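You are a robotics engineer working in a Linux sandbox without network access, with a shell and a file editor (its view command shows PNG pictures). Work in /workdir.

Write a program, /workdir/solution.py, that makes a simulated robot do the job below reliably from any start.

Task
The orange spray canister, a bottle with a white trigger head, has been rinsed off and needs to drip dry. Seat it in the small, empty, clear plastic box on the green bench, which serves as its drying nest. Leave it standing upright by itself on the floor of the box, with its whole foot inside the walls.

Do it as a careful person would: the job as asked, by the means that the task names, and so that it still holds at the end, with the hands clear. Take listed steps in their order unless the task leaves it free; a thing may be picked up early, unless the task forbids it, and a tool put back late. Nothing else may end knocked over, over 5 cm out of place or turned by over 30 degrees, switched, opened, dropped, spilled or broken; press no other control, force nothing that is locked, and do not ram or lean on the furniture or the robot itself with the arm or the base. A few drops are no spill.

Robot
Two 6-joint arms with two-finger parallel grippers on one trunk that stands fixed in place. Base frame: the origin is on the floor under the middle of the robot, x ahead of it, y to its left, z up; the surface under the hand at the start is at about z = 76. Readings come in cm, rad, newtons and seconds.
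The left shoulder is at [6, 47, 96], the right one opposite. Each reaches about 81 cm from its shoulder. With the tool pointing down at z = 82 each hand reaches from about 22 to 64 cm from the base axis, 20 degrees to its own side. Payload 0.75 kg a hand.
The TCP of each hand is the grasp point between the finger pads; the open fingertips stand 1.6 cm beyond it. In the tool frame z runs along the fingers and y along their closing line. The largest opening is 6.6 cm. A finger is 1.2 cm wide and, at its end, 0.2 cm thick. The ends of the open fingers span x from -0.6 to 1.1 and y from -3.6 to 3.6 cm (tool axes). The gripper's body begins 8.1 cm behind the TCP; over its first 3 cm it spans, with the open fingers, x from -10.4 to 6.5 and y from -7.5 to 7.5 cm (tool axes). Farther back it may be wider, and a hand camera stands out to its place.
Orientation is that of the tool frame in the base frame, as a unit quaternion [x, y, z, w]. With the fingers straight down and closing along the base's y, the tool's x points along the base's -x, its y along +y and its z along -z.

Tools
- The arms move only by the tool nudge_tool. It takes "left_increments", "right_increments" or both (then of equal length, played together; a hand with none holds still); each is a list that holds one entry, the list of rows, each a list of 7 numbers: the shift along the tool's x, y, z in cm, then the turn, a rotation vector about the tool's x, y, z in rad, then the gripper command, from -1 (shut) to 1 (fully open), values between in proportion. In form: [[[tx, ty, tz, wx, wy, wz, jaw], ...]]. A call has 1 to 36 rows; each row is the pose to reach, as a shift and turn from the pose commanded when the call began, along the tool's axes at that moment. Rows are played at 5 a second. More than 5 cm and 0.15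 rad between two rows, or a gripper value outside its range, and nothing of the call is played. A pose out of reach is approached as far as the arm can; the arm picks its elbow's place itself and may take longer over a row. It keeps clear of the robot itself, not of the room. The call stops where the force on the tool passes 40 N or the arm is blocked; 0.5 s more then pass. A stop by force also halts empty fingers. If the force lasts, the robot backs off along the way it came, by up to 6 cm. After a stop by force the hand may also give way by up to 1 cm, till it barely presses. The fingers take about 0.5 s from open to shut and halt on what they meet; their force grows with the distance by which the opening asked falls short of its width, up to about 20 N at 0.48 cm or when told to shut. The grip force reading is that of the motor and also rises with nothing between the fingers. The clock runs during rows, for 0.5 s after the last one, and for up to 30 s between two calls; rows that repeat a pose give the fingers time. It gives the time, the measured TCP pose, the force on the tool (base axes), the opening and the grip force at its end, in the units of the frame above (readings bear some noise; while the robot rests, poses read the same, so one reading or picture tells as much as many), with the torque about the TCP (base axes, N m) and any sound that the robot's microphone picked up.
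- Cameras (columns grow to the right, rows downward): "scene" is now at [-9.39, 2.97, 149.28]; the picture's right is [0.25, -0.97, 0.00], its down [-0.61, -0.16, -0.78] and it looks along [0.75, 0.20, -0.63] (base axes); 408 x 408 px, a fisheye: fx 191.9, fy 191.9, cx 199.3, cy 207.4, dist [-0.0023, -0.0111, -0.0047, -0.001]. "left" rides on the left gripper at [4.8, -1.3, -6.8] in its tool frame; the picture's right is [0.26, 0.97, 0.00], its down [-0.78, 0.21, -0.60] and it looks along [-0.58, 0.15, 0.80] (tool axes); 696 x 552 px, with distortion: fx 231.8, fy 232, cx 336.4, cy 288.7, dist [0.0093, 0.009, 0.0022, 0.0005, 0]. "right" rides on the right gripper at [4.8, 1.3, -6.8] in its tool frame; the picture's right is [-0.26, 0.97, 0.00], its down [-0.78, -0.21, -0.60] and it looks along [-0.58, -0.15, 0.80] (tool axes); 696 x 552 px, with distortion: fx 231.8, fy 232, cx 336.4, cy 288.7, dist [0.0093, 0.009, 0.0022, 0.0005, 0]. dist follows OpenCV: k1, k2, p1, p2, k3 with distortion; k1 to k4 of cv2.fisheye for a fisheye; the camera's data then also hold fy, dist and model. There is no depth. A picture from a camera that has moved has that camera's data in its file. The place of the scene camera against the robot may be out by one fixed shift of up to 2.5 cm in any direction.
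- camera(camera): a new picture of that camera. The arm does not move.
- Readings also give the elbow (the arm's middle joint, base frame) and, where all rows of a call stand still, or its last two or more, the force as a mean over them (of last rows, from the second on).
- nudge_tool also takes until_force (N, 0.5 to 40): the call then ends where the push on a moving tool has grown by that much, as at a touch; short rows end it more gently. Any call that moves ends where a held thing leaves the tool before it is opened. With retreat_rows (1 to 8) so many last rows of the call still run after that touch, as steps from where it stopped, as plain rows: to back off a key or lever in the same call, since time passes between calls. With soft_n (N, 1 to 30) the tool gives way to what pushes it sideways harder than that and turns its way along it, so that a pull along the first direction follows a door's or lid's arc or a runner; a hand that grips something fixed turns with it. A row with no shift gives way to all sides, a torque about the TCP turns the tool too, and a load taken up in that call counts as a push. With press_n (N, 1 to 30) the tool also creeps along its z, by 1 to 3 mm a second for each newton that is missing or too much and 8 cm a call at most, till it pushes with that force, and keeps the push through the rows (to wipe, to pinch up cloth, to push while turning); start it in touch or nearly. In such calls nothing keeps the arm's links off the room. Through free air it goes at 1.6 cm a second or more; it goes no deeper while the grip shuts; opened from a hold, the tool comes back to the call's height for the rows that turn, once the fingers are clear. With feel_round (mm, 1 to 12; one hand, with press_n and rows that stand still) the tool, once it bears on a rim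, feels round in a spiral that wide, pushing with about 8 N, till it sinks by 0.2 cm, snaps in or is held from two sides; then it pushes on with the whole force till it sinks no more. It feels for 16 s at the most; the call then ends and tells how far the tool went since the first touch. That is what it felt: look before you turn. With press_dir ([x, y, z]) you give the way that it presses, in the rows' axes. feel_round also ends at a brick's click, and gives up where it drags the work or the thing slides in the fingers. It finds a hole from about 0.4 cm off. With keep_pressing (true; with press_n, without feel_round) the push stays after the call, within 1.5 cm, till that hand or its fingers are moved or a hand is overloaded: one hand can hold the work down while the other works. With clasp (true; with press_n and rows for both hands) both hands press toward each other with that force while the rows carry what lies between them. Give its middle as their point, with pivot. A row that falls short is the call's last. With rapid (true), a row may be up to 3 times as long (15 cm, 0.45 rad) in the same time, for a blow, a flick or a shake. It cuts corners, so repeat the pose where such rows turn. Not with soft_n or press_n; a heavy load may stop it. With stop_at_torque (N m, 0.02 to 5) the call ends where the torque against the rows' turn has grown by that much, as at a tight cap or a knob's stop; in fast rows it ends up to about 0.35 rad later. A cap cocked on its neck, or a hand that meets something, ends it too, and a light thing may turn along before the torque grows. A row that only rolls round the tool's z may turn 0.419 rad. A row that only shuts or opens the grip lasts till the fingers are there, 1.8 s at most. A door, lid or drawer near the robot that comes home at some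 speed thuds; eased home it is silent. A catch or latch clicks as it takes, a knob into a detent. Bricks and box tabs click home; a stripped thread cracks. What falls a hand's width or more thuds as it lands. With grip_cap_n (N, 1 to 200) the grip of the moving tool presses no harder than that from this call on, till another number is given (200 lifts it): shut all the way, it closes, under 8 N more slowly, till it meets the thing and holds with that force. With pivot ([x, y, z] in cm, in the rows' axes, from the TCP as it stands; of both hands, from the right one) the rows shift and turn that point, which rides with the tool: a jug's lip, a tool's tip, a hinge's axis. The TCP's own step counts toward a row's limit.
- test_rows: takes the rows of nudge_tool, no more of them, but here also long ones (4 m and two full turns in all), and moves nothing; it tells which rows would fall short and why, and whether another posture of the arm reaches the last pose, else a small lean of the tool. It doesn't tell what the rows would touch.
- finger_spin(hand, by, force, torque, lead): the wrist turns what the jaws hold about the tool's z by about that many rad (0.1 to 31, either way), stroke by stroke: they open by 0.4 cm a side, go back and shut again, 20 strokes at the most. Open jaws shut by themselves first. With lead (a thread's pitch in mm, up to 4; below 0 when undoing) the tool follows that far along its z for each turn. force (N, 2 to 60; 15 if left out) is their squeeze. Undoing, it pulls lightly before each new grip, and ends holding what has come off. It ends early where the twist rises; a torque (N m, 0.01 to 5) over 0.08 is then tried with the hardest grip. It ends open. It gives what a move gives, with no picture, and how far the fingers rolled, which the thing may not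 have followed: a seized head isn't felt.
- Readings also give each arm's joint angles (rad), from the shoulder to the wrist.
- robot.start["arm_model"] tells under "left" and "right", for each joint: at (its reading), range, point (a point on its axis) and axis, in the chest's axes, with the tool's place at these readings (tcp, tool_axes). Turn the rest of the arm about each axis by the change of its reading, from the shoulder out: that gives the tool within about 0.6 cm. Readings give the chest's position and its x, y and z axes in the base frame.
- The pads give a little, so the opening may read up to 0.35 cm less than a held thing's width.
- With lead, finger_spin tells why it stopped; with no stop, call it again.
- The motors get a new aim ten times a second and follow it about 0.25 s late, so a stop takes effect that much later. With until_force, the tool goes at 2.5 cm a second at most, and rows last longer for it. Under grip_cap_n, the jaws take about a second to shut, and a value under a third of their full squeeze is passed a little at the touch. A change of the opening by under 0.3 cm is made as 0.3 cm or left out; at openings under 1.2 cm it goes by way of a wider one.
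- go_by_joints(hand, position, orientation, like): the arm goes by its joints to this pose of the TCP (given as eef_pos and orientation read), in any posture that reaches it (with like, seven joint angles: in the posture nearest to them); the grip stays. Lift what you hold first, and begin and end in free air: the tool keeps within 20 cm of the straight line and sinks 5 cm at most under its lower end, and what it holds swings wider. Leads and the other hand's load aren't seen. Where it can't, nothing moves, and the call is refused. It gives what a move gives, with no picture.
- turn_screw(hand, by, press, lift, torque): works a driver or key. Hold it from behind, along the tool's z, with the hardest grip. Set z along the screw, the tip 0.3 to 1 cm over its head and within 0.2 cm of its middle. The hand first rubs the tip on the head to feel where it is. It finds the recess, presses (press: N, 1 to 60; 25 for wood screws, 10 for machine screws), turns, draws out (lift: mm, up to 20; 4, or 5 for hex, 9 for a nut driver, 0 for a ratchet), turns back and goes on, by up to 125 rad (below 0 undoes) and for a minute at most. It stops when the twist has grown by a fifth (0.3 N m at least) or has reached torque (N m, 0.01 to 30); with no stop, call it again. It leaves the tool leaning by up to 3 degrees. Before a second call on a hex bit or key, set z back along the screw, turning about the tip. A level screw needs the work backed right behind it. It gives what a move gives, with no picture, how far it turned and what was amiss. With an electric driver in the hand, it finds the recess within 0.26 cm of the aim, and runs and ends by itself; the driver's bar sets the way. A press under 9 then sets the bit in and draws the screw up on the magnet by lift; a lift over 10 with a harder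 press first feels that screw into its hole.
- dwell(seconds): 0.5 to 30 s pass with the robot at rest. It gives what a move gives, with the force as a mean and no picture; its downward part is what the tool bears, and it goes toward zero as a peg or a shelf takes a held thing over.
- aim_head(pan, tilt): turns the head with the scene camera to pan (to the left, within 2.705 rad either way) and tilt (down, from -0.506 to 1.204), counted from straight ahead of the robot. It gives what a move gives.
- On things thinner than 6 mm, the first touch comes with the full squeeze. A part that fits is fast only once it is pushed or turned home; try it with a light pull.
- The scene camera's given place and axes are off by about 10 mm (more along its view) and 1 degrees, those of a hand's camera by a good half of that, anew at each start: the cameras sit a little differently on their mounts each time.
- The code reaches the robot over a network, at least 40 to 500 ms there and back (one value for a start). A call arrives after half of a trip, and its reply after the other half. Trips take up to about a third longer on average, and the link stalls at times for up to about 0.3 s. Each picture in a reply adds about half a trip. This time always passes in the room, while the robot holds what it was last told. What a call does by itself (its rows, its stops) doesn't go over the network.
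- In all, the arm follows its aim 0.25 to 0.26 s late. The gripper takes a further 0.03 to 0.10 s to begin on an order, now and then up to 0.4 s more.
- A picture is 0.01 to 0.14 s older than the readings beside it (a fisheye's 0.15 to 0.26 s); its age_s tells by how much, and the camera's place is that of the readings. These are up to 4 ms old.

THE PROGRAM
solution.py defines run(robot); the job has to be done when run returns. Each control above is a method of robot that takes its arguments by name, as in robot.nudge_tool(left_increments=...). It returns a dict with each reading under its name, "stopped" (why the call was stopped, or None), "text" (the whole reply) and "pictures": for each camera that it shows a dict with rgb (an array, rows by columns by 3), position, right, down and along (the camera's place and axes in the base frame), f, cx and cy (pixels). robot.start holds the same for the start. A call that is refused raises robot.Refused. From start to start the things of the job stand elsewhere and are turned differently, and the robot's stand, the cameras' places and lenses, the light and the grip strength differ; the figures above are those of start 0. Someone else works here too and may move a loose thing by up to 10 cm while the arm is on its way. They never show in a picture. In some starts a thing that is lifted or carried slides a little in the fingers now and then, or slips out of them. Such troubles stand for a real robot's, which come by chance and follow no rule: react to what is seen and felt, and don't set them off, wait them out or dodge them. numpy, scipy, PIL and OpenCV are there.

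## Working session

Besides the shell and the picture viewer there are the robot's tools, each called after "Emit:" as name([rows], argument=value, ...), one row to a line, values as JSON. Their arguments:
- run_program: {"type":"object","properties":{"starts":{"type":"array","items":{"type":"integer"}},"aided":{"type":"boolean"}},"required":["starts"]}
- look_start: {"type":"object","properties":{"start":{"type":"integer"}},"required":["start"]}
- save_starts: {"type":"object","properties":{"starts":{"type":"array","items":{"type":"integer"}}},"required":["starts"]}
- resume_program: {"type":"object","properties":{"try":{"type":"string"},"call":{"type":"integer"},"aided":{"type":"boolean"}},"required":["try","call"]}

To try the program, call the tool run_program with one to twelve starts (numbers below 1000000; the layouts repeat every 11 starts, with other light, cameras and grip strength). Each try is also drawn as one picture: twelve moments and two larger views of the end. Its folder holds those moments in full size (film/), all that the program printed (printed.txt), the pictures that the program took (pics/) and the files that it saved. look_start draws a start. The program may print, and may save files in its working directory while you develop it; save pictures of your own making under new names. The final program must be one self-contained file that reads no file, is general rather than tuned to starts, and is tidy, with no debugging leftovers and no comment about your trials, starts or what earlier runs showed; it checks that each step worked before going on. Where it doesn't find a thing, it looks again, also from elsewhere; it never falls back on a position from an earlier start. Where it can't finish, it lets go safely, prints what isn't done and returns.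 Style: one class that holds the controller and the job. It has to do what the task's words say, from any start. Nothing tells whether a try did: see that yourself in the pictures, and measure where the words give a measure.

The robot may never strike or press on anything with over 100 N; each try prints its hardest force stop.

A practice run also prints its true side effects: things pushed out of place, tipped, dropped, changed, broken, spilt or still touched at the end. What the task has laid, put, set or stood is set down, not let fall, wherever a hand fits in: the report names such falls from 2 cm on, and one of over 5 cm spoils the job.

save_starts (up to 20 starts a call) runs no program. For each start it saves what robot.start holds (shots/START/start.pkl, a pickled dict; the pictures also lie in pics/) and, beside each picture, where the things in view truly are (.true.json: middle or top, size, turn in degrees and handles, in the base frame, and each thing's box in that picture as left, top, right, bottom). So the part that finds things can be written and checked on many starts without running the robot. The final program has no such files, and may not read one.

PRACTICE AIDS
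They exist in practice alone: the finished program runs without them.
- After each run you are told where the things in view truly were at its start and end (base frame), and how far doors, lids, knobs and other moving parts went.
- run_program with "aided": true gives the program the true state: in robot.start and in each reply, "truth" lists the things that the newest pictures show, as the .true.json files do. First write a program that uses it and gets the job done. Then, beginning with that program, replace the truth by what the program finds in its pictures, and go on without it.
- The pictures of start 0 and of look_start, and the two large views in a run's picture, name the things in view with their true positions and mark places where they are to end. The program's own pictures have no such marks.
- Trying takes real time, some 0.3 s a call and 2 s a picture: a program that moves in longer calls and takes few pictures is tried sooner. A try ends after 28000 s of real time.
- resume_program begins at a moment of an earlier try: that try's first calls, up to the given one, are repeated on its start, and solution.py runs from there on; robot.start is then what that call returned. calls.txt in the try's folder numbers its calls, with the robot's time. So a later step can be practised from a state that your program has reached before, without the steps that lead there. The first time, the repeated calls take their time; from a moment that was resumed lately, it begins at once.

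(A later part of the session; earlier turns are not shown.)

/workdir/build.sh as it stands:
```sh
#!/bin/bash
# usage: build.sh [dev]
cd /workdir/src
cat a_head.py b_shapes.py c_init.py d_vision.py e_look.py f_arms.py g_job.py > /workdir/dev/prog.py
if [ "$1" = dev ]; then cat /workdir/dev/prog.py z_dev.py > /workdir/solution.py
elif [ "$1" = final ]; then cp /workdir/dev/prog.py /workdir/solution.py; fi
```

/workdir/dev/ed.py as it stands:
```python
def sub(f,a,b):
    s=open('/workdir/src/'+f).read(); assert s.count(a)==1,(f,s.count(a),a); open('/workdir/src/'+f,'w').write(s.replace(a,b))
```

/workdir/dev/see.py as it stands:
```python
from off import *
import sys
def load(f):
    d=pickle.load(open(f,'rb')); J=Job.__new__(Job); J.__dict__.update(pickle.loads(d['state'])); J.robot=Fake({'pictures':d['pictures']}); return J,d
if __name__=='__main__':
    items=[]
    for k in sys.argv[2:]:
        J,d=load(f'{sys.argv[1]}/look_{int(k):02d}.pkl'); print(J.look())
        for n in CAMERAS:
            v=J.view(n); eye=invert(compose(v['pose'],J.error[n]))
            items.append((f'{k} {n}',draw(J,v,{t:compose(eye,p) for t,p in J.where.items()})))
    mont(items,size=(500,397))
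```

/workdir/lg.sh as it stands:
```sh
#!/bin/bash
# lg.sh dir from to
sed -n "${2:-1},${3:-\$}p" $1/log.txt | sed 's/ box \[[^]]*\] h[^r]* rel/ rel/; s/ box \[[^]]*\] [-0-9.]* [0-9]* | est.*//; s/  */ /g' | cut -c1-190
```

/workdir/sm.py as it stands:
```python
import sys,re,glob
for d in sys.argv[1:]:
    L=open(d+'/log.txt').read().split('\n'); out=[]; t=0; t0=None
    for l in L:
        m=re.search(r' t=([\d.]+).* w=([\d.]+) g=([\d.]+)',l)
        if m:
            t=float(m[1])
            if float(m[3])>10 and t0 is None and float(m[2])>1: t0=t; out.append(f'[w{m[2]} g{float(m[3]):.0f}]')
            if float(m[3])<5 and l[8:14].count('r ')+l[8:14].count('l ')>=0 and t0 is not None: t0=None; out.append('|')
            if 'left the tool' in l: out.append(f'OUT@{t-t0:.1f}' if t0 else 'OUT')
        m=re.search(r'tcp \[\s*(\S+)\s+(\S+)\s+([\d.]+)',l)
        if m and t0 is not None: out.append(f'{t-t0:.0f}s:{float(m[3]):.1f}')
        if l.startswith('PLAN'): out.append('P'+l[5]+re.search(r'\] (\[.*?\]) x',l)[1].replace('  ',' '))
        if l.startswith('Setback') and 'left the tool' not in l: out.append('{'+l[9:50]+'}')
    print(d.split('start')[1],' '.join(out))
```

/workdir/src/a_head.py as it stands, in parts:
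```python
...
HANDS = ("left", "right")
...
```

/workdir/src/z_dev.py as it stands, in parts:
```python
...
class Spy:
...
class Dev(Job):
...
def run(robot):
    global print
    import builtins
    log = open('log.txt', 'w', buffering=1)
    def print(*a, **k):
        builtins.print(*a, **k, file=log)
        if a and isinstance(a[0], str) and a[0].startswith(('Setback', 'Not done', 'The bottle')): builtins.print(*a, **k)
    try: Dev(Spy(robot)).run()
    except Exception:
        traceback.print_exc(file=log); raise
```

Emit:
run_program(starts=[3,23,25,27,30,32], aided=true)

```text
start 3: the program ran to its end; ended at 117 s after 109 calls; force stops 0; side effects: none; picture: runs/009_start3/film.png
truly, at the start (base frame, cm): glue remover spray middle [34.9, 16.9, 87.2], turned -116.0 degrees; sample box top [43.0, -15.0, 76.4], turned -90.0 degrees; glue remover spray trigger middle [36.2, 19.6, 94.0], turned to -0.0 degrees (shut 0.0, open 20.0); clear lidded box middle [43.0, -15.0, 79.0], turned -90.0 degrees; plastic cover middle [59.8, -2.0, 77.6], turned -90.0 degrees; plastic cover middle [61.3, -1.9, 77.6], turned -90.0 degrees; plastic cover middle [62.8, -2.0, 77.6], turned -90.0 degrees; hand roller middle [61.0, -23.8, 77.2], turned -90.0 degrees; plastic cover middle [64.3, -2.0, 77.6], turned -90.0 degrees; plastic cover middle [59.9, 14.4, 77.6], turned -94.0 degrees; plastic cover middle [65.8, -2.2, 77.6], turned -90.0 degrees; plastic cover middle [61.3, 14.2, 77.6], turned -94.0 degrees; roller wheel middle [61.0, -30.0, 77.5], turned to 0.4 degrees (shut 0.0, open 360.0); grooved jig number 6 middle [66.5, -2.0, 76.8], turned -90.0 degrees; plastic cover middle [67.2, -2.1, 77.6], turned -90.0 degrees; plastic cover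 middle [62.8, 14.1, 77.6], turned -94.0 degrees
truly, at the end (base frame, cm): glue remover spray middle [43.1, -13.8, 87.6], turned -86.0 degrees; sample box top [43.0, -15.0, 76.4], turned -90.0 degrees; glue remover spray trigger middle [42.9, -10.8, 94.4], turned to -0.0 degrees (shut 0.0, open 20.0); plastic cover middle [59.8, -2.0, 77.6], turned -90.0 degrees; clear lidded box middle [43.0, -15.0, 79.0], turned -90.0 degrees; plastic cover middle [61.3, -1.9, 77.6], turned -90.0 degrees; plastic cover middle [59.9, 14.4, 77.6], turned -94.0 degrees; plastic cover middle [61.3, 14.2, 77.6], turned -94.0 degrees; plastic cover middle [62.8, -2.0, 77.6], turned -90.0 degrees; plastic cover middle [62.8, 14.1, 77.6], turned -94.0 degrees; plastic cover middle [64.3, -2.0, 77.6], turned -90.0 degrees; plastic cover middle [64.3, 14.3, 77.6], turned -94.0 degrees; plastic cover middle [65.8, -2.2, 77.6], turned -90.0 degrees; plastic cover middle [65.8, 14.1, 77.6], turned -94.0 degrees; grooved jig number 6 middle [66.5, -2.0, 76.8], turned -90.0 degrees; plastic cover middle [67.2, -2.1, 77.6], turned -90.0 degrees
truly, parts that move: glue remover spray trigger turns from 0 (shut) to 20 (open) degrees: -0 at the start, -0 to -0 on the way, -0 at the end; roller wheel turns from 0 (shut) to 360 (open) degrees: 0.4 at the start, 0.4 to 0.4 on the way, 0.4 at the end; plus-one key slides from 0 (shut) to 2 (open) mm: -0 at the start, -0 to -0 on the way, -0 at the end; clear key slides from 0 (shut) to 2 (open) mm: -0 at the start, -0 to -0 on the way, -0 at the end
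The bottle stands upright in the box.

start 23: the program ran to its end; ended at 139 s after 107 calls; force stops 0; side effects: none; picture: runs/009_start23/film.png
truly, at the start (base frame, cm): glue remover spray middle [40.4, 6.4, 87.2], turned 144.0 degrees; sample box top [38.0, -10.0, 76.4], turned -90.0 degrees; glue remover spray trigger middle [42.9, 4.6, 94.0], turned to -0.0 degrees (shut 0.0, open 20.0); plastic cover middle [54.9, 19.4, 77.6], turned -94.0 degrees; plastic cover middle [56.3, 19.2, 77.6], turned -94.0 degrees; plastic cover middle [57.8, 19.1, 77.6], turned -94.0 degrees; plastic cover middle [59.3, 19.3, 77.6], turned -94.0 degrees; clear lidded box middle [38.0, -10.0, 79.0], turned -90.0 degrees; plastic cover middle [60.8, 19.1, 77.6], turned -94.0 degrees; plastic cover middle [62.2, 18.8, 77.6], turned -94.0 degrees; grooved jig number 7 middle [61.5, 19.0, 76.8], turned -94.0 degrees; chipped cover middle [63.8, 19.4, 77.6], turned -94.0 degrees; grooved jig number 6 middle [61.5, 3.0, 76.8], turned -90.0 degrees; plastic cover middle [63.7, 2.9, 77.6], turned -90.0 degrees; grooved jig number 5 middle [61.5, 35.0, 76.8], turned -87.0 degrees; plastic cover middle [65.2, 3.1, 77.6], turned -90.0 degrees
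truly, at the end (base frame, cm): glue remover spray middle [38.6, -10.8, 87.6], turned 88.0 degrees; sample box top [38.0, -10.0, 76.4], turned -90.0 degrees; glue remover spray trigger middle [38.5, -13.8, 94.4], turned to -0.0 degrees (shut 0.0, open 20.0); clear lidded box middle [38.0, -10.0, 79.0], turned -90.0 degrees; plastic cover middle [54.9, 19.4, 77.6], turned -94.0 degrees; plastic cover middle [56.3, 19.2, 77.6], turned -94.0 degrees; plastic cover middle [57.8, 19.1, 77.6], turned -94.0 degrees; plastic cover middle [59.3, 19.3, 77.6], turned -94.0 degrees; plastic cover middle [60.8, 19.1, 77.6], turned -94.0 degrees; hand roller middle [56.0, -18.8, 77.2], turned -90.0 degrees; roller wheel middle [56.0, -25.0, 77.5], turned to 0.4 degrees (shut 0.0, open 360.0); plastic cover middle [62.2, 18.8, 77.6], turned -94.0 degrees; plastic cover middle [54.8, 3.0, 77.6], turned -90.0 degrees; grooved jig number 7 middle [61.5, 19.0, 76.8], turned -94.0 degrees; plastic cover middle [56.3, 3.1, 77.6], turned -90.0 degrees; chipped cover middle [63.8, 19.4, 77.6], turned -94.0 degrees
truly, parts that move: glue remover spray trigger turns from 0 (shut) to 20 (open) degrees: -0 at the start, -0 to -0 on the way, -0 at the end; roller wheel turns from 0 (shut) to 360 (open) degrees: 0.4 at the start, 0.4 to 0.4 on the way, 0.4 at the end; plus-one key slides from 0 (shut) to 2 (open) mm: -0 at the start, -0 to -0 on the way, -0 at the end; clear key slides from 0 (shut) to 2 (open) mm: -0 at the start, -0 to -0 on the way, -0 at the end
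The bottle stands upright in the box.

start 25: the program ran to its end; ended at 134 s after 108 calls; force stops 0; side effects: none; picture: runs/009_start25/film.png
truly, at the start (base frame, cm): glue remover spray middle [35.1, 16.7, 87.3], turned -116.0 degrees; sample box top [43.0, -15.0, 76.4], turned -90.0 degrees; glue remover spray trigger middle [36.5, 19.4, 94.1], turned to -0.0 degrees (shut 0.0, open 20.0); clear lidded box middle [43.0, -15.0, 79.0], turned -90.0 degrees; plastic cover middle [59.9, 14.4, 77.6], turned -94.0 degrees; plastic cover middle [61.3, 14.2, 77.6], turned -94.0 degrees; plastic cover middle [62.8, 14.1, 77.6], turned -94.0 degrees; plastic cover middle [59.8, -2.0, 77.6], turned -90.0 degrees; plastic cover middle [64.3, 14.3, 77.6], turned -94.0 degrees; plastic cover middle [61.3, -1.9, 77.6], turned -90.0 degrees; plastic cover middle [65.8, 14.1, 77.6], turned -94.0 degrees; plastic cover middle [62.8, -1.9, 77.6], turned -90.0 degrees; grooved jig number 7 middle [66.5, 14.0, 76.8], turned -94.0 degrees; plastic cover middle [67.2, 13.8, 77.6], turned -94.0 degrees; plastic cover middle [64.3, -1.9, 77.6], turned -90.0 degrees; chipped cover middle [68.8, 14.5, 77.6], turned -94.0 degrees
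truly, at the end (base frame, cm): glue remover spray middle [43.3, -14.0, 87.6], turned -87.0 degrees; sample box top [43.0, -15.0, 76.4], turned -90.0 degrees; glue remover spray trigger middle [43.1, -10.9, 94.4], turned to -0.0 degrees (shut 0.0, open 20.0); plastic cover middle [59.8, -2.0, 77.6], turned -90.0 degrees; plastic cover middle [61.3, -1.9, 77.6], turned -90.0 degrees; plastic cover middle [59.9, 14.4, 77.6], turned -94.0 degrees; plastic cover middle [62.8, -1.9, 77.6], turned -90.0 degrees; plastic cover middle [61.3, 14.2, 77.6], turned -94.0 degrees; clear lidded box middle [43.0, -15.0, 79.0], turned -90.0 degrees; plastic cover middle [64.3, -1.9, 77.6], turned -90.0 degrees; plastic cover middle [62.8, 14.1, 77.6], turned -94.0 degrees; plastic cover middle [64.3, 14.3, 77.6], turned -94.0 degrees; plastic cover middle [65.8, -2.2, 77.6], turned -90.0 degrees; plastic cover middle [65.8, 14.1, 77.6], turned -94.0 degrees; grooved jig number 6 middle [66.5, -2.0, 76.8], turned -90.0 degrees; plastic cover middle [67.2, -2.1, 77.6], turned -90.0 degrees
truly, parts that move: glue remover spray trigger turns from 0 (shut) to 20 (open) degrees: -0 at the start, -0 to -0 on the way, -0 at the end; roller wheel turns from 0 (shut) to 360 (open) degrees: 0.4 at the start, 0.4 to 0.4 on the way, 0.4 at the end; clear key slides from 0 (shut) to 2 (open) mm: -0 at the start, -0 to -0 on the way, -0 at the end; plus-one key slides from 0 (shut) to 2 (open) mm: -0 at the start, -0 to -0 on the way, -0 at the end
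The bottle stands upright in the box.

start 27: the program ran to its end; ended at 90 s after 72 calls; force stops 0; side effects: none; picture: runs/009_start27/film.png
truly, at the start (base frame, cm): glue remover spray middle [26.8, 17.1, 87.2], turned 95.0 degrees; sample box top [33.0, 0.0, 76.4], turned -90.0 degrees; glue remover spray trigger middle [27.0, 14.0, 94.0], turned to -0.0 degrees (shut 0.0, open 20.0); clear lidded box middle [33.0, 0.0, 79.0], turned -90.0 degrees; plastic cover middle [49.9, 29.4, 77.6], turned -94.0 degrees; plastic cover middle [51.3, 29.2, 77.6], turned -94.0 degrees; plastic cover middle [52.8, 29.1, 77.6], turned -94.0 degrees; plastic cover middle [54.3, 29.3, 77.6], turned -94.0 degrees; plastic cover middle [55.8, 29.1, 77.6], turned -94.0 degrees; plastic cover middle [57.2, 28.8, 77.6], turned -94.0 degrees; grooved jig number 7 middle [56.5, 29.0, 76.8], turned -94.0 degrees; chipped cover middle [58.8, 29.5, 77.6], turned -94.0 degrees; left-hand length of amber tape middle [71.8, 19.0, 116.1], its own corners [[71.7, 20.5, 106.6], [71.8, 17.5, 106.6], [71.8, 17.5, 125.6], [71.8, 20.5, 125.6]], 2% lying open; grooved jig number 5 middle [56.5, 45.0, 76.8], turned -87.0 degrees; second running amber tape middle [69.3, 55.0, 96.3], its own corners [[47.5, 56.5, 76.0], [47.5, 53.5, 76.0], [73.0, 53.5, 104.8], [73.0, 56.5, 104.8]], 54% lying open; hand roller middle [51.0, -8.7, 77.2], turned -90.0 degrees
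truly, at the end (base frame, cm): glue remover spray middle [33.6, -1.6, 87.6], turned 91.0 degrees; sample box top [33.0, 0.0, 76.4], turned -90.0 degrees; glue remover spray trigger middle [33.7, -4.6, 94.4], turned to -0.0 degrees (shut 0.0, open 20.0); clear lidded box middle [33.0, 0.0, 79.0], turned -90.0 degrees; roller wheel middle [51.0, -15.0, 77.5], turned to 0.4 degrees (shut 0.0, open 360.0); hand roller middle [51.0, -8.7, 77.2], turned -90.0 degrees; plastic cover middle [49.8, 13.0, 77.6], turned -90.0 degrees; plastic cover middle [51.3, 13.1, 77.6], turned -90.0 degrees; plastic cover middle [52.8, 13.1, 77.6], turned -90.0 degrees; press ram middle [62.0, -33.0, 87.5], slid to 0.0 (shut 0.0, open 2.8); plastic cover middle [54.3, 13.1, 77.6], turned -90.0 degrees; plastic cover middle [55.8, 12.8, 77.6], turned -90.0 degrees; clear key middle [61.0, -7.2, 78.6], slid to -0.0 (shut 0.0, open 0.2); plastic cover middle [57.2, 12.9, 77.6], turned -90.0 degrees; grooved jig number 6 middle [56.5, 13.0, 76.8], turned -90.0 degrees; press lever middle [60.9, -37.0, 107.8], turned to -0.0 degrees (shut 0.0, open 80.0)
truly, parts that move: glue remover spray trigger turns from 0 (shut) to 20 (open) degrees: -0 at the start, -0 to -0 on the way, -0 at the end; roller wheel turns from 0 (shut) to 360 (open) degrees: 0.4 at the start, 0.4 to 0.4 on the way, 0.4 at the end; clear key slides from 0 (shut) to 2 (open) mm: -0 at the start, -0 to -0 on the way, -0 at the end; press ram slides from 0 (shut) to 28 (open) mm: 0 at the start, 0 to 0 on the way, 0 at the end; plus-one key slides from 0 (shut) to 2 (open) mm: -0 at the start, -0 to -0 on the way, -0 at the end; press lever turns from 0 (shut) to 80 (open) degrees: -0 at the start, -0 to -0 on the way,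 -0 at the end; second tape reel turns from 0 (shut) to 360 (open) degrees: 0 at the start, 0 to 0 on the way, 0 at the end
The bottle stands upright in the box.

start 30: the program ran to its end; ended at 110 s after 102 calls; force stops 0; side effects: none; picture: runs/009_start30/film.png
truly, at the start (base frame, cm): glue remover spray middle [29.5, 31.9, 87.2], turned 48.0 degrees; sample box top [33.0, 0.0, 76.4], turned -90.0 degrees; clear lidded box middle [33.0, 0.0, 79.0], turned -90.0 degrees; plastic cover middle [49.9, 29.4, 77.6], turned -94.0 degrees; grooved jig number 5 middle [56.5, 45.0, 76.8], turned -87.0 degrees; plastic cover middle [55.8, 29.1, 77.6], turned -94.0 degrees; plastic cover middle [57.2, 28.8, 77.6], turned -94.0 degrees; grooved jig number 7 middle [56.5, 29.0, 76.8], turned -94.0 degrees; chipped cover middle [58.8, 29.4, 77.6], turned -94.0 degrees; second running amber tape middle [69.3, 55.0, 96.3], its own corners [[47.5, 56.5, 76.0], [47.5, 53.5, 76.0], [73.0, 53.5, 104.8], [73.0, 56.5, 104.8]], 54% lying open; hand roller middle [51.0, -8.8, 77.2], turned -90.0 degrees; plastic cover middle [49.8, 13.0, 77.6], turned -90.0 degrees; roller wheel middle [51.0, -15.0, 77.5], turned to 0.4 degrees (shut 0.0, open 360.0); plastic cover middle [51.3, 13.1, 77.6], turned -90.0 degrees; plastic cover middle [52.8, 13.0, 77.6], turned -90.0 degrees; plastic cover middle [54.3, 13.0, 77.6], turned -90.0 degrees
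truly, at the end (base frame, cm): glue remover spray middle [33.0, -1.0, 87.6], turned 90.0 degrees; glue remover spray trigger middle [33.0, -4.1, 94.4], turned to -0.0 degrees (shut 0.0, open 20.0); roller wheel middle [51.0, -15.0, 77.5], turned to 0.4 degrees (shut 0.0, open 360.0); clear lidded box middle [33.0, 0.0, 79.0], turned -90.0 degrees; hand roller middle [51.0, -8.8, 77.2], turned -90.0 degrees; plastic cover middle [49.8, 13.0, 77.6], turned -90.0 degrees; plastic cover middle [51.3, 13.1, 77.6], turned -90.0 degrees; press ram middle [62.0, -33.0, 87.5], slid to 0.0 (shut 0.0, open 2.8); plastic cover middle [52.8, 13.0, 77.6], turned -90.0 degrees; plastic cover middle [54.3, 13.0, 77.6], turned -90.0 degrees; clear key middle [61.0, -7.2, 78.6], slid to -0.0 (shut 0.0, open 0.2); plastic cover middle [55.8, 12.8, 77.6], turned -90.0 degrees; plastic cover middle [57.2, 12.9, 77.6], turned -90.0 degrees; grooved jig number 6 middle [56.5, 13.0, 76.8], turned -90.0 degrees; press lever middle [60.9, -37.0, 107.8], turned to -0.0 degrees (shut 0.0, open 80.0); plus-one key middle [61.0, -3.3, 78.6], slid to -0.0 (shut 0.0, open 0.2)
truly, parts that move: roller wheel turns from 0 (shut) to 360 (open) degrees: 0.4 at the start, 0.4 to 0.4 on the way, 0.4 at the end; glue remover spray trigger turns from 0 (shut) to 20 (open) degrees: -0 at the start, -0 to -0 on the way, -0 at the end; plus-one key slides from 0 (shut) to 2 (open) mm: -0 at the start, -0 to -0 on the way, -0 at the end; clear key slides from 0 (shut) to 2 (open) mm: -0 at the start, -0 to -0 on the way, -0 at the end; press ram slides from 0 (shut) to 28 (open) mm: 0 at the start, 0 to 0 on the way, 0 at the end; press lever turns from 0 (shut) to 80 (open) degrees: -0 at the start, -0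 to -0 on the way, -0 at the end
The bottle stands upright in the box.

start 32: the program ran to its end; ended at 100 s after 97 calls; force stops 0; side effects: none; picture: runs/009_start32/film.png
truly, at the start (base frame, cm): glue remover spray middle [36.6, 28.0, 87.2], turned 145.0 degrees; sample box top [33.0, 0.0, 76.4], turned -90.0 degrees; clear lidded box middle [33.0, 0.0, 79.0], turned -90.0 degrees; glue remover spray trigger middle [39.1, 26.2, 94.0], turned to -0.0 degrees (shut 0.0, open 20.0); hand roller middle [51.0, -8.7, 77.2], turned -90.0 degrees; plastic cover middle [49.8, 13.0, 77.6], turned -90.0 degrees; plastic cover middle [51.3, 13.1, 77.6], turned -90.0 degrees; plastic cover middle [49.9, 29.4, 77.6], turned -94.0 degrees; plastic cover middle [52.8, 13.1, 77.6], turned -90.0 degrees; roller wheel middle [51.0, -15.0, 77.5], turned to 0.4 degrees (shut 0.0, open 360.0); grooved jig number 5 middle [56.5, 45.0, 76.8], turned -87.0 degrees; plastic cover middle [54.3, 13.1, 77.6], turned -90.0 degrees; second running amber tape middle [69.3, 55.0, 96.3], its own corners [[47.5, 56.5, 76.0], [47.5, 53.5, 76.0], [73.0, 53.5, 104.8], [73.0, 56.5, 104.8]], 54% lying open; plastic cover middle [54.3, 29.3, 77.6], turned -94.0 degrees; plastic cover middle [55.8, 12.8, 77.6], turned -90.0 degrees; plastic cover middle [55.8, 29.1, 77.6], turned -94.0 degrees
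truly, at the end (base frame, cm): glue remover spray middle [32.7, -0.9, 87.6], turned 90.0 degrees; sample box top [33.0, 0.0, 76.4], turned -90.0 degrees; glue remover spray trigger middle [32.7, -3.9, 94.4], turned to -0.0 degrees (shut 0.0, open 20.0); clear lidded box middle [33.0, 0.0, 79.0], turned -90.0 degrees; roller wheel middle [51.0, -15.0, 77.5], turned to 0.4 degrees (shut 0.0, open 360.0); hand roller middle [51.0, -8.7, 77.2], turned -90.0 degrees; plastic cover middle [49.8, 13.0, 77.6], turned -90.0 degrees; plastic cover middle [51.3, 13.1, 77.6], turned -90.0 degrees; plastic cover middle [52.8, 13.1, 77.6], turned -90.0 degrees; plastic cover middle [54.3, 13.1, 77.6], turned -90.0 degrees; press ram middle [62.0, -33.0, 87.5], slid to 0.0 (shut 0.0, open 2.8); clear key middle [61.0, -7.2, 78.6], slid to -0.0 (shut 0.0, open 0.2); plastic cover middle [55.8, 12.8, 77.6], turned -90.0 degrees; grooved jig number 6 middle [56.5, 13.0, 76.8], turned -90.0 degrees; plastic cover middle [57.2, 12.9, 77.6], turned -90.0 degrees; plus-one key middle [61.0, -3.3, 78.6], slid to -0.0 (shut 0.0, open 0.2)
truly, parts that move: glue remover spray trigger turns from 0 (shut) to 20 (open) degrees: -0 at the start, -0 to -0 on the way, -0 at the end; roller wheel turns from 0 (shut) to 360 (open) degrees: 0.4 at the start, 0.4 to 0.4 on the way, 0.4 at the end; clear key slides from 0 (shut) to 2 (open) mm: -0 at the start, -0 to -0 on the way, -0 at the end; plus-one key slides from 0 (shut) to 2 (open) mm: -0 at the start, -0 to -0 on the way, -0 at the end; press ram slides from 0 (shut) to 28 (open) mm: 0 at the start, 0 to 0 on the way, 0 at the end; press lever turns from 0 (shut) to 80 (open) degrees: -0 at the start, -0 to -0 on the way, -0 at the end
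The bottle stands upright in the box.
```

```bash
cd /workdir; python3 sm.py runs/009_* | cut -c1-250; for s in 27 23; do ./lg.sh runs/009_start$s 1 | tail -28 | cut -c1-150; done
```

```text
23 Pl[ 0.98 0.  -0.17] [w2.89 g21] 3s:14.5 10s:14.6 15s:14.6 | Pr[-0.98 0.  -0.17] [w2.77 g22] 3s:14.6 7s:14.5 15s:14.7 20s:14.7 24s:14.7 |
25 Pl[-0.98 0.  -0.17] [w2.7 g32] 1s:14.9 8s:14.8 13s:14.8 | Pr[ 0.98 0.  -0.17] [w2.81 g32] 3s:14.5 7s:14.5 14s:12.3 19s:12.2 23s:12.1 |
27 Pl[ 0.98 0.  -0.17] [w2.8 g29] 3s:14.7 7s:14.6 14s:14.8 18s:14.7 23s:14.7 29s:14.7 34s:14.7 38s:14.7 |
3 Pl[-0.98 0.  -0.17] [w2.76 g32] 1s:14.9 7s:15.2 11s:15.2 | Pr[ 0.98 0.  -0.17] [w2.88 g32] 2s:14.6 6s:14.6 12s:14.6 16s:14.6 19s:14.6 |
30 Pl[-0.26 0.  -0.97] [w2.38 g33] 2s:20.2 8s:20.3 12s:20.3 15s:20.2 | Pl[ 0.94 0.  -0.34] [w2.77 g32] 2s:14.9 9s:14.8 14s:14.9 18s:15.0 22s:14.9 |
32 Pl[ 0.26 0.  -0.97] [w2.38 g33] 2s:20.2 8s:20.2 11s:20.2 | Pl[ 0.98 0.  -0.17] [w2.81 g32] 1s:14.5 7s:14.7 12s:14.6 16s:14.6 20s:14.6 |
 bottle [32.37 1. 83.77] h-91 l1.3 rel [0.34 0.31 7.74] h179 l1.1 tcp [-0.11 -0.03 14.72] z [ 0.98 -0.01 -0.2 ]
 TRUE [32.7, -0.3, 95.1] yaw 91.0 tilt 4 foot 83.5
 #48 l 6 t=63.6 [34. 1.83 96.38] F[ 4. -3. 1.] w=2.8 g=29.7 
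 #49 l 2 t=64.8 [33.79 1.73 95.21] F[1. 2. 1.] w=2.8 g=29.4 
L9 #52 1.2s bot/l:0.68(169) bot/r:0.77(212) bot/s:0.55(83) box/r:0.78(87) box/s:0.66(52)
 bottle [32.33 -0.04 79.61] h-90 l4.6 rel [-0.61 0.49 3.56] h-179 l4.7 tcp [-0.16 0.01 14.72] z [ 0.98 -0.01 -0.19]
 TRUE [32.5, -0.4, 90.9] yaw 91.0 tilt 6 foot 79.2
 #53 l 1 t=68.3 [33.9 1.39 93.88] F[-7. 7. -7.] w=2.8 g=29.4 
 #54 l 2 t=69.5 [34.27 1.05 94.04] F[ 1. 2. -14.] w=2.8 g=29.4 
 #55 l 2 t=70.7 [34.28 0.89 94.86] F[ 2. -1. -16.] w=2.8 g=29.2 
L10 #58 1.2s bot/l:0.70(173) bot/r:0.70(182) bot/s:0.52(78) box/r:0.79(89) box/s:0.69(56)
 bottle [33.1 0.52 79.23] h-90 l1.1 rel [ 0.01 -0.33 3.19] h-180 l1.2 tcp [-0.14 0.01 14.66] z [ 0.98 -0.01 -0.19]
 TRUE [33.2, -0.9, 90.5] yaw 91.0 tilt 2 foot 79.2
 #59 l 6 t=75.4 [34.35 0.8 94.48] F[ 2. -2. 2.] w=2.8 g=29.5 
L11 #62 0.7s bot/l:0.73(185) bot/r:0.75(205) bot/s:0.53(76) box/r:0.80(86) box/s:0.66(52)
 bottle [33.73 -0.28 78.8 ] h-91 l3.3 rel [-0.76 -0.78 2.77] h180 l3.6 tcp [-0.15 0. 14.71] z [ 0.98 -0. -0.19]
 TRUE [33.2, -1.1, 90.1] yaw 90.0 tilt 4 foot 78.5
 #63 l 5 t=79.3 [34.32 0.8 92.11] F[-4. 4. 7.] w=2.76 g=29.2 
L12 #66 0.8s bot/l:0.69(170) bot/r:0.71(167) bot/s:0.52(71) box/r:0.80(86) box/s:0.67(49)
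 bottle [33.43 -0.12 76.57] h-91 l2.5 rel [-0.61 -0.52 0.54] h179 l2.7 tcp [-0.15 0.01 14.7 ] z [ 0.99 -0.01 -0.17]
 TRUE [33.1, -1.1, 87.8] yaw 90.0 tilt 4 foot 76.2
 #67 l 1 t=82.4 [34.33 0.78 92.09] F[-0. 1. 7.] w=2.76 g=29.9 
 #68 l 7 t=85.5 [34.35 0.84 91.77] F[ 1. -1. 6.] w=6.6 g=0.0 
 #69 l 11 t=88.5 [34.33 9.85 98.44] F[ -1. 2. -10.] w=6.6 g=0.0 
L13 #72 2.4s bot/l:0.64(124) bot/r:0.70(153) bot/s:0.57(89) box/r:0.79(84) box/s:0.79(65)
 bottle [33.03 -0.03 76.39] h-90 l1.4 rel [-0.6 -0.48 0.36] h-180 l1.2 
 TRUE [33.6, -1.6, 87.6] yaw 91.0 tilt 0 foot 76.4
The bottle stands upright in the box.
L14 #83 1.5s bot/l:0.77(182) bot/r:0.61(164) bot/s:0.51(73) box/l:0.54(25) box/s:0.48(49)
 bottle [35.84 7.65 78.03] h-89 l1.4 rel [17.08 1.07 1.99] h-178 l1.7 tcp [ 0.11 -0.02 14.62] z [-0.98 -0.01 -0.22]
 TRUE [36.9, 6.5, 89.9] yaw 92.0 tilt 2 foot 78.4
 #84 r 5 t=112.1 [35.34 8.04 97.63] F[ -1. -2. -15.] w=2.77 g=21.9 
L15 #87 1.4s bot/l:0.74(182) bot/r:0.62(167) bot/s:0.49(77) box/l:0.79(37) box/s:0.50(54)
 bottle [35.5 7.41 83.71] h-87 l1.3 rel [17.08 1.57 7.6 ] h-177 l1.6 tcp [ 0.13 -0.04 14.54] z [-0.98 -0.01 -0.22]
 TRUE [36.8, 6.7, 95.6] yaw 93.0 tilt 1 foot 84.3
 #88 r 12 t=117.5 [ 36.99 -8.94 100.23] F[ 14. 11. -11.] w=2.77 g=21.4 
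 #89 r 2 t=118.7 [36.5 -9.46 99.35] F[ 5. 4. -2.] w=2.77 g=21.4 
 #90 r 1 t=119.6 [36.58 -9.48 98.48] F[-3. -1. 1.] w=2.77 g=21.8 
L16 #93 1.7s bot/l:0.67(141) bot/r:0.59(162) bot/s:0.62(89) box/l:0.89(85) box/s:0.65(55)
 bottle [36.86 -9.31 84.96] h-91 l2.8 rel [ 0.63 -0.15 8.97] h-179 l3.0 tcp [ 0.09 -0.03 14.68] z [-0.98 -0.01 -0.22]
 TRUE [38.1, -10.7, 96.4] yaw 89.0 tilt 3 foot 84.8
 #94 r 7 t=124.4 [36.87 -9.53 93.27] F[3. 1. 1.] w=2.77 g=21.9 
L17 #97 1.3s bot/l:0.78(130) bot/r:0.62(167) bot/s:0.55(79) box/l:0.90(86) box/s:0.60(47)
 bottle [36.77 -9.89 79.73] h-92 l0.4 rel [ 0.07 -0.34 3.76] h180 l0.5 tcp [ 0.12 -0.01 14.67] z [-0.98 -0.01 -0.22]
 TRUE [38.4, -10.8, 91.1] yaw 88.0 tilt 1 foot 79.8
 #98 r 7 t=128.7 [36.98 -9.49 89.78] F[2. 2. 5.] w=2.77 g=21.5 
L18 #101 1.8s bot/l:0.65(101) bot/r:0.61(165) bot/s:0.56(78) box/l:0.88(77) box/s:0.58(45)
 bottle [36.83 -9.82 76.19] h-92 l0.6 rel [ 0.16 -0.56 0.2 ] h179 l0.6 tcp [ 0.09 -0.02 14.73] z [-0.98 -0.02 -0.21]
 TRUE [38.7, -10.8, 87.6] yaw 88.0 tilt 0 foot 76.4
 #102 r 1 t=132.4 [36.95 -9.48 89.76] F[-0. 1. 6.] w=2.74 g=21.2 
 #103 r 7 t=134.9 [36.85 -9.55 89.38] F[4. 1. 2.] w=6.55 g=0.1 
 #104 r 12 t=138.1 [ 36.52 -18.35 97. ] F[-3. 1. -9.] w=6.55 g=0.0 
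L19 #107 2.8s bot/l:0.51(81) bot/r:0.81(171) bot/s:0.57(84) box/l:0.88(77) box/s:0.58(45)
 bottle [ 36.84 -10.02 76.26] h-91 l0.6 rel [ 0.07 -0.64 0.24] h-180 l0.6 
 TRUE [38.6, -10.8, 87.6] yaw 88.0 tilt 0 foot 76.4
The bottle stands upright in the box.
```

```bash
cd /workdir; ./lg.sh runs/009_start25 1 | tail -34 | cut -c1-150; ./lg.sh runs/009_start27 30 48 | cut -c1-150
```

```text
 bottle [35.42 -0.15 76.04] h87 l0.4 rel [14.51 8.47 -0.12] h-3 l0.3 tcp [-0.34 -0.11 14.47] z [ 0.99 -0.01 -0.17]
 TRUE [34.5, 0.4, 87.2] yaw -90.0 tilt 0 foot 76.0
 #78 r 7 t=100.4 [35.66 -0.73 91.28] F[-9. -8. 5.] w=2.81 g=32.3 
 #79 r 3 t=101.8 [35.49 -0.76 91.34] F[ 12. 9. -18.] w=2.81 g=33.1 
 #80 r 3 t=103.1 [35.57 -0.7 94.18] F[ 9. 8. -16.] w=2.81 g=32.4 
L14 #83 1.3s bot/l:0.77(56) bot/r:0.54(115) bot/s:0.53(70) box/l:0.92(124) box/s:0.53(46)
 bottle [35.51 0.41 78.82] h87 l2.2 rel [14.93 8.36 2.63] h-2 l2.1 tcp [-0.11 0.06 14.5 ] z [ 0.98 -0. -0.22]
 TRUE [34.6, 0.6, 90.2] yaw -90.0 tilt 2 foot 78.8
 #84 r 5 t=107.2 [35.53 -0.17 98.96] F[ 1. -2. -17.] w=2.81 g=32.3 
L15 #87 1.2s bot/l:0.69(27) bot/r:0.51(111) bot/s:0.47(73) box/l:0.93(125) box/s:0.69(65)
 bottle [35.48 0.07 83.38] h89 l1.4 rel [14.57 8.31 7.11] h-0 l1.9 tcp [-0.1 0.09 14.52] z [ 0.98 -0. -0.22]
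 TRUE [34.8, 1.0, 94.9] yaw -91.0 tilt 1 foot 83.6
 #88 r 12 t=112.3 [ 43.52 -14.89 100.89] F[ -7. -1. -11.] w=2.55 g=22.8 
 #89 r 1 t=113.3 [ 43.58 -15.24 100.74] F[-4. -1. -4.] w=2.51 g=32.3 
 #90 r 1 t=114.2 [ 43.6 -15.28 100.52] F[3. 0. 1.] w=2.51 g=32.7 
L16 #93 1.1s bot/l:0.86(117) bot/r:0.50(86) bot/s:0.50(69) box/l:0.91(100) box/s:0.71(61)
 bottle [ 44.2 -13.56 84.94] h87 l2.3 rel [ 0.14 -0.27 8.75] h-3 l2.3 tcp [-1.75 0.05 12.29] z [ 0.94 0.07 -0.35]
 TRUE [43.0, -14.3, 96.1] yaw -90.0 tilt 2 foot 84.7
 #94 r 7 t=118.2 [ 43.22 -15.19 94.85] F[-16. -4. -1.] w=2.51 g=32.5 
 #95 r 1 t=119.1 [ 43.86 -14.91 95.08] F[-16. -5. -1.] w=2.51 g=32.8 
L17 #98 1.1s bot/l:0.70(167) bot/r:0.56(90) bot/s:0.51(68) box/l:0.91(101) box/s:0.68(53)
 bottle [ 43.84 -13.8 79.53] h91 l0.8 rel [-0.15 -0.3 3.38] h2 l1.2 tcp [-1.57 -0. 12.15] z [ 0.91 0.1 -0.4 ]
 TRUE [43.1, -14.1, 90.7] yaw -87.0 tilt 0 foot 79.5
 #99 r 7 t=123.2 [ 43.95 -14.81 91.98] F[-0. -1. 3.] w=2.51 g=32.6 
L18 #102 1.4s bot/l:0.61(142) bot/r:0.55(86) bot/s:0.52(70) box/l:0.90(96) box/s:0.69(54)
 bottle [ 44.04 -13.35 76.44] h92 l1.1 rel [ 0.32 -0.5 0.3 ] h2 l1.2 tcp [-1.5 0.01 12.05] z [ 0.89 0.1 -0.44]
 TRUE [43.2, -14.0, 87.7] yaw -87.0 tilt 1 foot 76.4
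 #103 r 1 t=126.4 [ 43.97 -14.83 91.97] F[4. 4. 7.] w=2.51 g=32.1 
 #104 r 7 t=129.5 [ 43.81 -14.96 91.54] F[-5. -0. 4.] w=6.57 g=0.1 
 #105 r 12 t=132.6 [ 45.15 -22.85 100.83] F[-3. -0. -9.] w=6.57 g=0.1 
L19 #108 8.4s bot/l:0.64(152) bot/r:0.65(100) bot/s:0.54(74) box/l:0.90(101) box/s:0.65(51)
 bottle [ 44.31 -14.66 76.4 ] h92 l0.5 rel [ 0.09 -0.49 0.3 ] h3 l0.9 
 TRUE [43.3, -14.0, 87.6] yaw -87.0 tilt 0 foot 76.4
The bottle stands upright in the box.
 bottle [26.84 18.1 79.02] h-86 l1.0 rel [17.71 6.02 2.92] h-176 l1.4 tcp [-0.17 0.05 14.67] z [ 0.98 -0.01 -0.2 ]
 TRUE [26.8, 17.0, 90.2] yaw 95.0 tilt 2 foot 78.8
 #34 l 7 t=48.4 [28.49 17.08 98.73] F[ 0. 1. -19.] w=2.8 g=29.1 
L6 #37 1.0s bot/l:0.67(170) bot/r:0.80(107) bot/s:0.61(96) box/r:0.83(113) box/s:0.81(89)
 bottle [27.21 16.79 83.36] h-84 l1.0 rel [16.41 5.43 7.21] h-174 l0.7 tcp [-0.16 -0.01 14.63] z [ 0.98 -0.01 -0.19]
 TRUE [27.7, 15.5, 94.5] yaw 95.0 tilt 1 foot 83.1
 #38 l 12 t=54.0 [ 34.02 1.18 100.1 ] F[-11. 12. -3.] w=2.8 g=29.4 
 #39 l 1 t=55.1 [33.92 0.8 99.31] F[-10. 12. -1.] w=2.8 g=29.9 
L7 #42 0.7s bot/l:0.70(179) bot/r:0.73(186) box/r:0.79(89) box/s:0.75(67)
 bottle [32.92 1.07 83.5 ] h-91 l4.6 rel [ 0.4 -0.24 7.48] h179 l4.7 tcp [-0.16 0. 14.81] z [ 0.98 -0. -0.19]
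 TRUE [33.0, -0.9, 94.8] yaw 90.0 tilt 2 foot 83.4
 #43 l 1 t=58.1 [33.91 1. 99.99] F[ 4. -4. -1.] w=2.8 g=29.7 
 #44 l 1 t=59.2 [33.84 1.69 99.53] F[ 6. -6. -4.] w=2.8 g=29.0 
L8 #47 1.1s bot/l:0.63(159) bot/r:0.73(177) box/r:0.79(88) box/s:0.79(69)
 bottle [32.37 1. 83.77] h-91 l1.3 rel [0.34 0.31 7.74] h179 l1.1 tcp [-0.11 -0.03 14.72] z [ 0.98 -0.01 -0.2 ]
 TRUE [32.7, -0.3, 95.1] yaw 91.0 tilt 4 foot 83.5
 #48 l 6 t=63.6 [34. 1.83 96.38] F[ 4. -3. 1.] w=2.8 g=29.7 
 #49 l 2 t=64.8 [33.79 1.73 95.21] F[1. 2. 1.] w=2.8 g=29.4 
L9 #52 1.2s bot/l:0.68(169) bot/r:0.77(212) bot/s:0.55(83) box/r:0.78(87) box/s:0.66(52)
```

```bash
cd /workdir/dev; python3 see.py ../runs/009_start25 15 16
```

```text
{'bottle': {'right', 'scene', 'left'}, 'box': {'scene', 'left'}}
{'bottle': {'right', 'scene', 'left'}, 'box': {'scene', 'left'}}
```

View /workdir/pics/m.png

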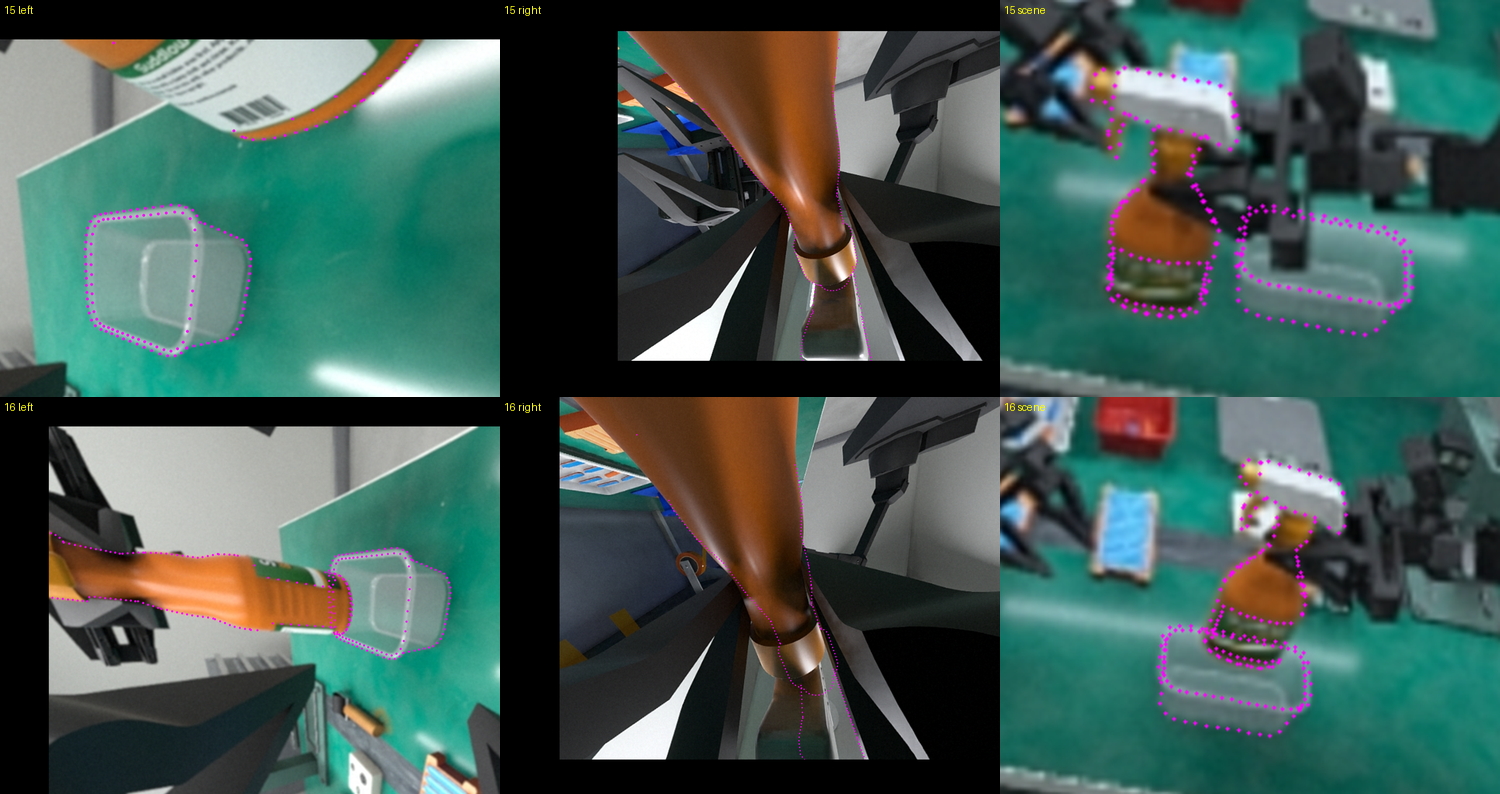

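```bash
cd /workdir/dev; python3 - <<'E'
from ed import sub
sub('z_dev.py','''    try: Dev(Spy(robot)).run()''','''    try:
        spy = Spy(robot)
        for h in HANDS:
            if robot.start[h + '_gripper_width'] < 6.4: spy.start = dict(spy.start, **spy.nudge_tool(**{h + '_increments': [[[0] * 6 + [1]] * 3]}))
        Dev(spy).run()''')
E
../build.sh dev; grep -n "left the tool" ../runs/006_start16/log.txt | head -2 | cut -c1-100;  grep -n "#" ../runs/006_start16/log.txt | tail -8 | cut -c1-110
```

```text
31:   #33 l 1 t=44.5 [ 32.99   0.61 109.51] F[ 5. -7.  6.] w=0.0 g=16.4 stopped in row 1 (left hand)
32:Setback: the left hand was stopped: stopped in row 1 (left hand): the held thing left the tool; t
31:   #33 l 1 t=44.5 [ 32.99   0.61 109.51] F[ 5. -7.  6.] w=0.0 g=16.4 stopped in row 1 (left hand): the held
33:   #34 l 7 t=46.7 [ 32.99   0.62 109.48] F[ 5. -6.  5.] w=6.6 g=0.1  
34:   #35 l 8 t=48.9 [ 32.61   3.97 121.45] F[-14.  16. -17.] w=6.6 g=0.1  
35:L6 #38 16.3s box/l:0.72(78) box/r:0.60(81) box/s:0.56(62)
38:   #39 r 9 t=68.1 [ 36.87 -19.87 104.52] F[ 0.  0. -9.] w=6.6 g=0.0  
39:   #40 r J t=69.2 [ 36.02 -17.88 111.3 ] F[ 0.  1. -8.] w=6.6 g=0.2  
40:   #41 r J t=70.3 [ 39.44 -13.87 105.48] F[-14.  -9.  -8.] w=6.6 g=0.1  
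41:L7 #44 19.0s bot/l:0.33(30) bot/r:0.29(48) box/l:0.69(55) box/r:0.79(85) box/s:0.60(44)
```

Emit:
resume_program(try="007_start8", call=46, aided=true)

```text
start 8: the program ran to its end; ended at 192 s after 119 calls; force stops 0; side effects: none; picture: runs/010_start8/film.png
truly, at the start (base frame, cm): glue remover spray middle [29.5, 31.9, 87.2], turned 48.0 degrees; sample box top [33.0, 0.0, 76.4], turned -90.0 degrees; glue remover spray trigger middle [27.5, 29.6, 94.0], turned to -0.0 degrees (shut 0.0, open 20.0); clear lidded box middle [33.0, 0.0, 79.0], turned -90.0 degrees; plastic cover middle [49.8, 13.0, 77.6], turned -90.0 degrees; plastic cover middle [51.3, 13.1, 77.6], turned -90.0 degrees; hand roller middle [51.0, -8.7, 77.2], turned -90.0 degrees; plastic cover middle [49.9, 29.4, 77.6], turned -94.0 degrees; plastic cover middle [52.8, 13.1, 77.6], turned -90.0 degrees; plastic cover middle [51.3, 29.2, 77.6], turned -94.0 degrees; plastic cover middle [54.3, 13.1, 77.6], turned -90.0 degrees; plastic cover middle [52.8, 29.1, 77.6], turned -94.0 degrees; plastic cover middle [55.8, 12.8, 77.6], turned -90.0 degrees; plastic cover middle [54.3, 29.3, 77.6], turned -94.0 degrees; roller wheel middle [51.0, -15.0, 77.5], turned to 0.4 degrees (shut 0.0, open 360.0); grooved jig number 6 middle [56.5, 13.0, 76.8], turned -90.0 degrees
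truly, at the end (base frame, cm): glue remover spray middle [33.0, 1.0, 87.6], turned -92.0 degrees; sample box top [33.0, 0.0, 76.4], turned -90.0 degrees; glue remover spray trigger middle [33.1, 4.1, 94.4], turned to -0.0 degrees (shut 0.0, open 20.0); clear lidded box middle [33.0, 0.0, 79.0], turned -90.0 degrees; roller wheel middle [51.0, -15.0, 77.5], turned to 0.4 degrees (shut 0.0, open 360.0); hand roller middle [51.0, -8.7, 77.2], turned -90.0 degrees; plastic cover middle [49.8, 13.0, 77.6], turned -90.0 degrees; plastic cover middle [51.3, 13.1, 77.6], turned -90.0 degrees; plastic cover middle [52.8, 13.1, 77.6], turned -90.0 degrees; press ram middle [62.0, -33.0, 87.5], slid to 0.0 (shut 0.0, open 2.8); plastic cover middle [54.3, 13.1, 77.6], turned -90.0 degrees; plastic cover middle [55.8, 12.8, 77.6], turned -90.0 degrees; clear key middle [61.0, -7.2, 78.6], slid to -0.0 (shut 0.0, open 0.2); plastic cover middle [57.2, 12.9, 77.6], turned -90.0 degrees; grooved jig number 6 middle [56.5, 13.0, 76.8], turned -90.0 degrees; plus-one key middle [61.0, -3.3, 78.6], slid to -0.0 (shut 0.0, open 0.2)
truly, parts that move: glue remover spray trigger turns from 0 (shut) to 20 (open) degrees: -0 at the start, -0 to -0 on the way, -0 at the end; roller wheel turns from 0 (shut) to 360 (open) degrees: 0.4 at the start, 0.4 to 0.4 on the way, 0.4 at the end; press ram slides from 0 (shut) to 28 (open) mm: 0 at the start, 0 to 0 on the way, 0 at the end; clear key slides from 0 (shut) to 2 (open) mm: -0 at the start, -0 to -0 on the way, -0 at the end; plus-one key slides from 0 (shut) to 2 (open) mm: -0 at the start, -0 to -0 on the way, -0 at the end; press lever turns from 0 (shut) to 80 (open) degrees: -0 at the start, -0 to -0 on the way, -0 at the end
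The bottle stands upright in the box.
```

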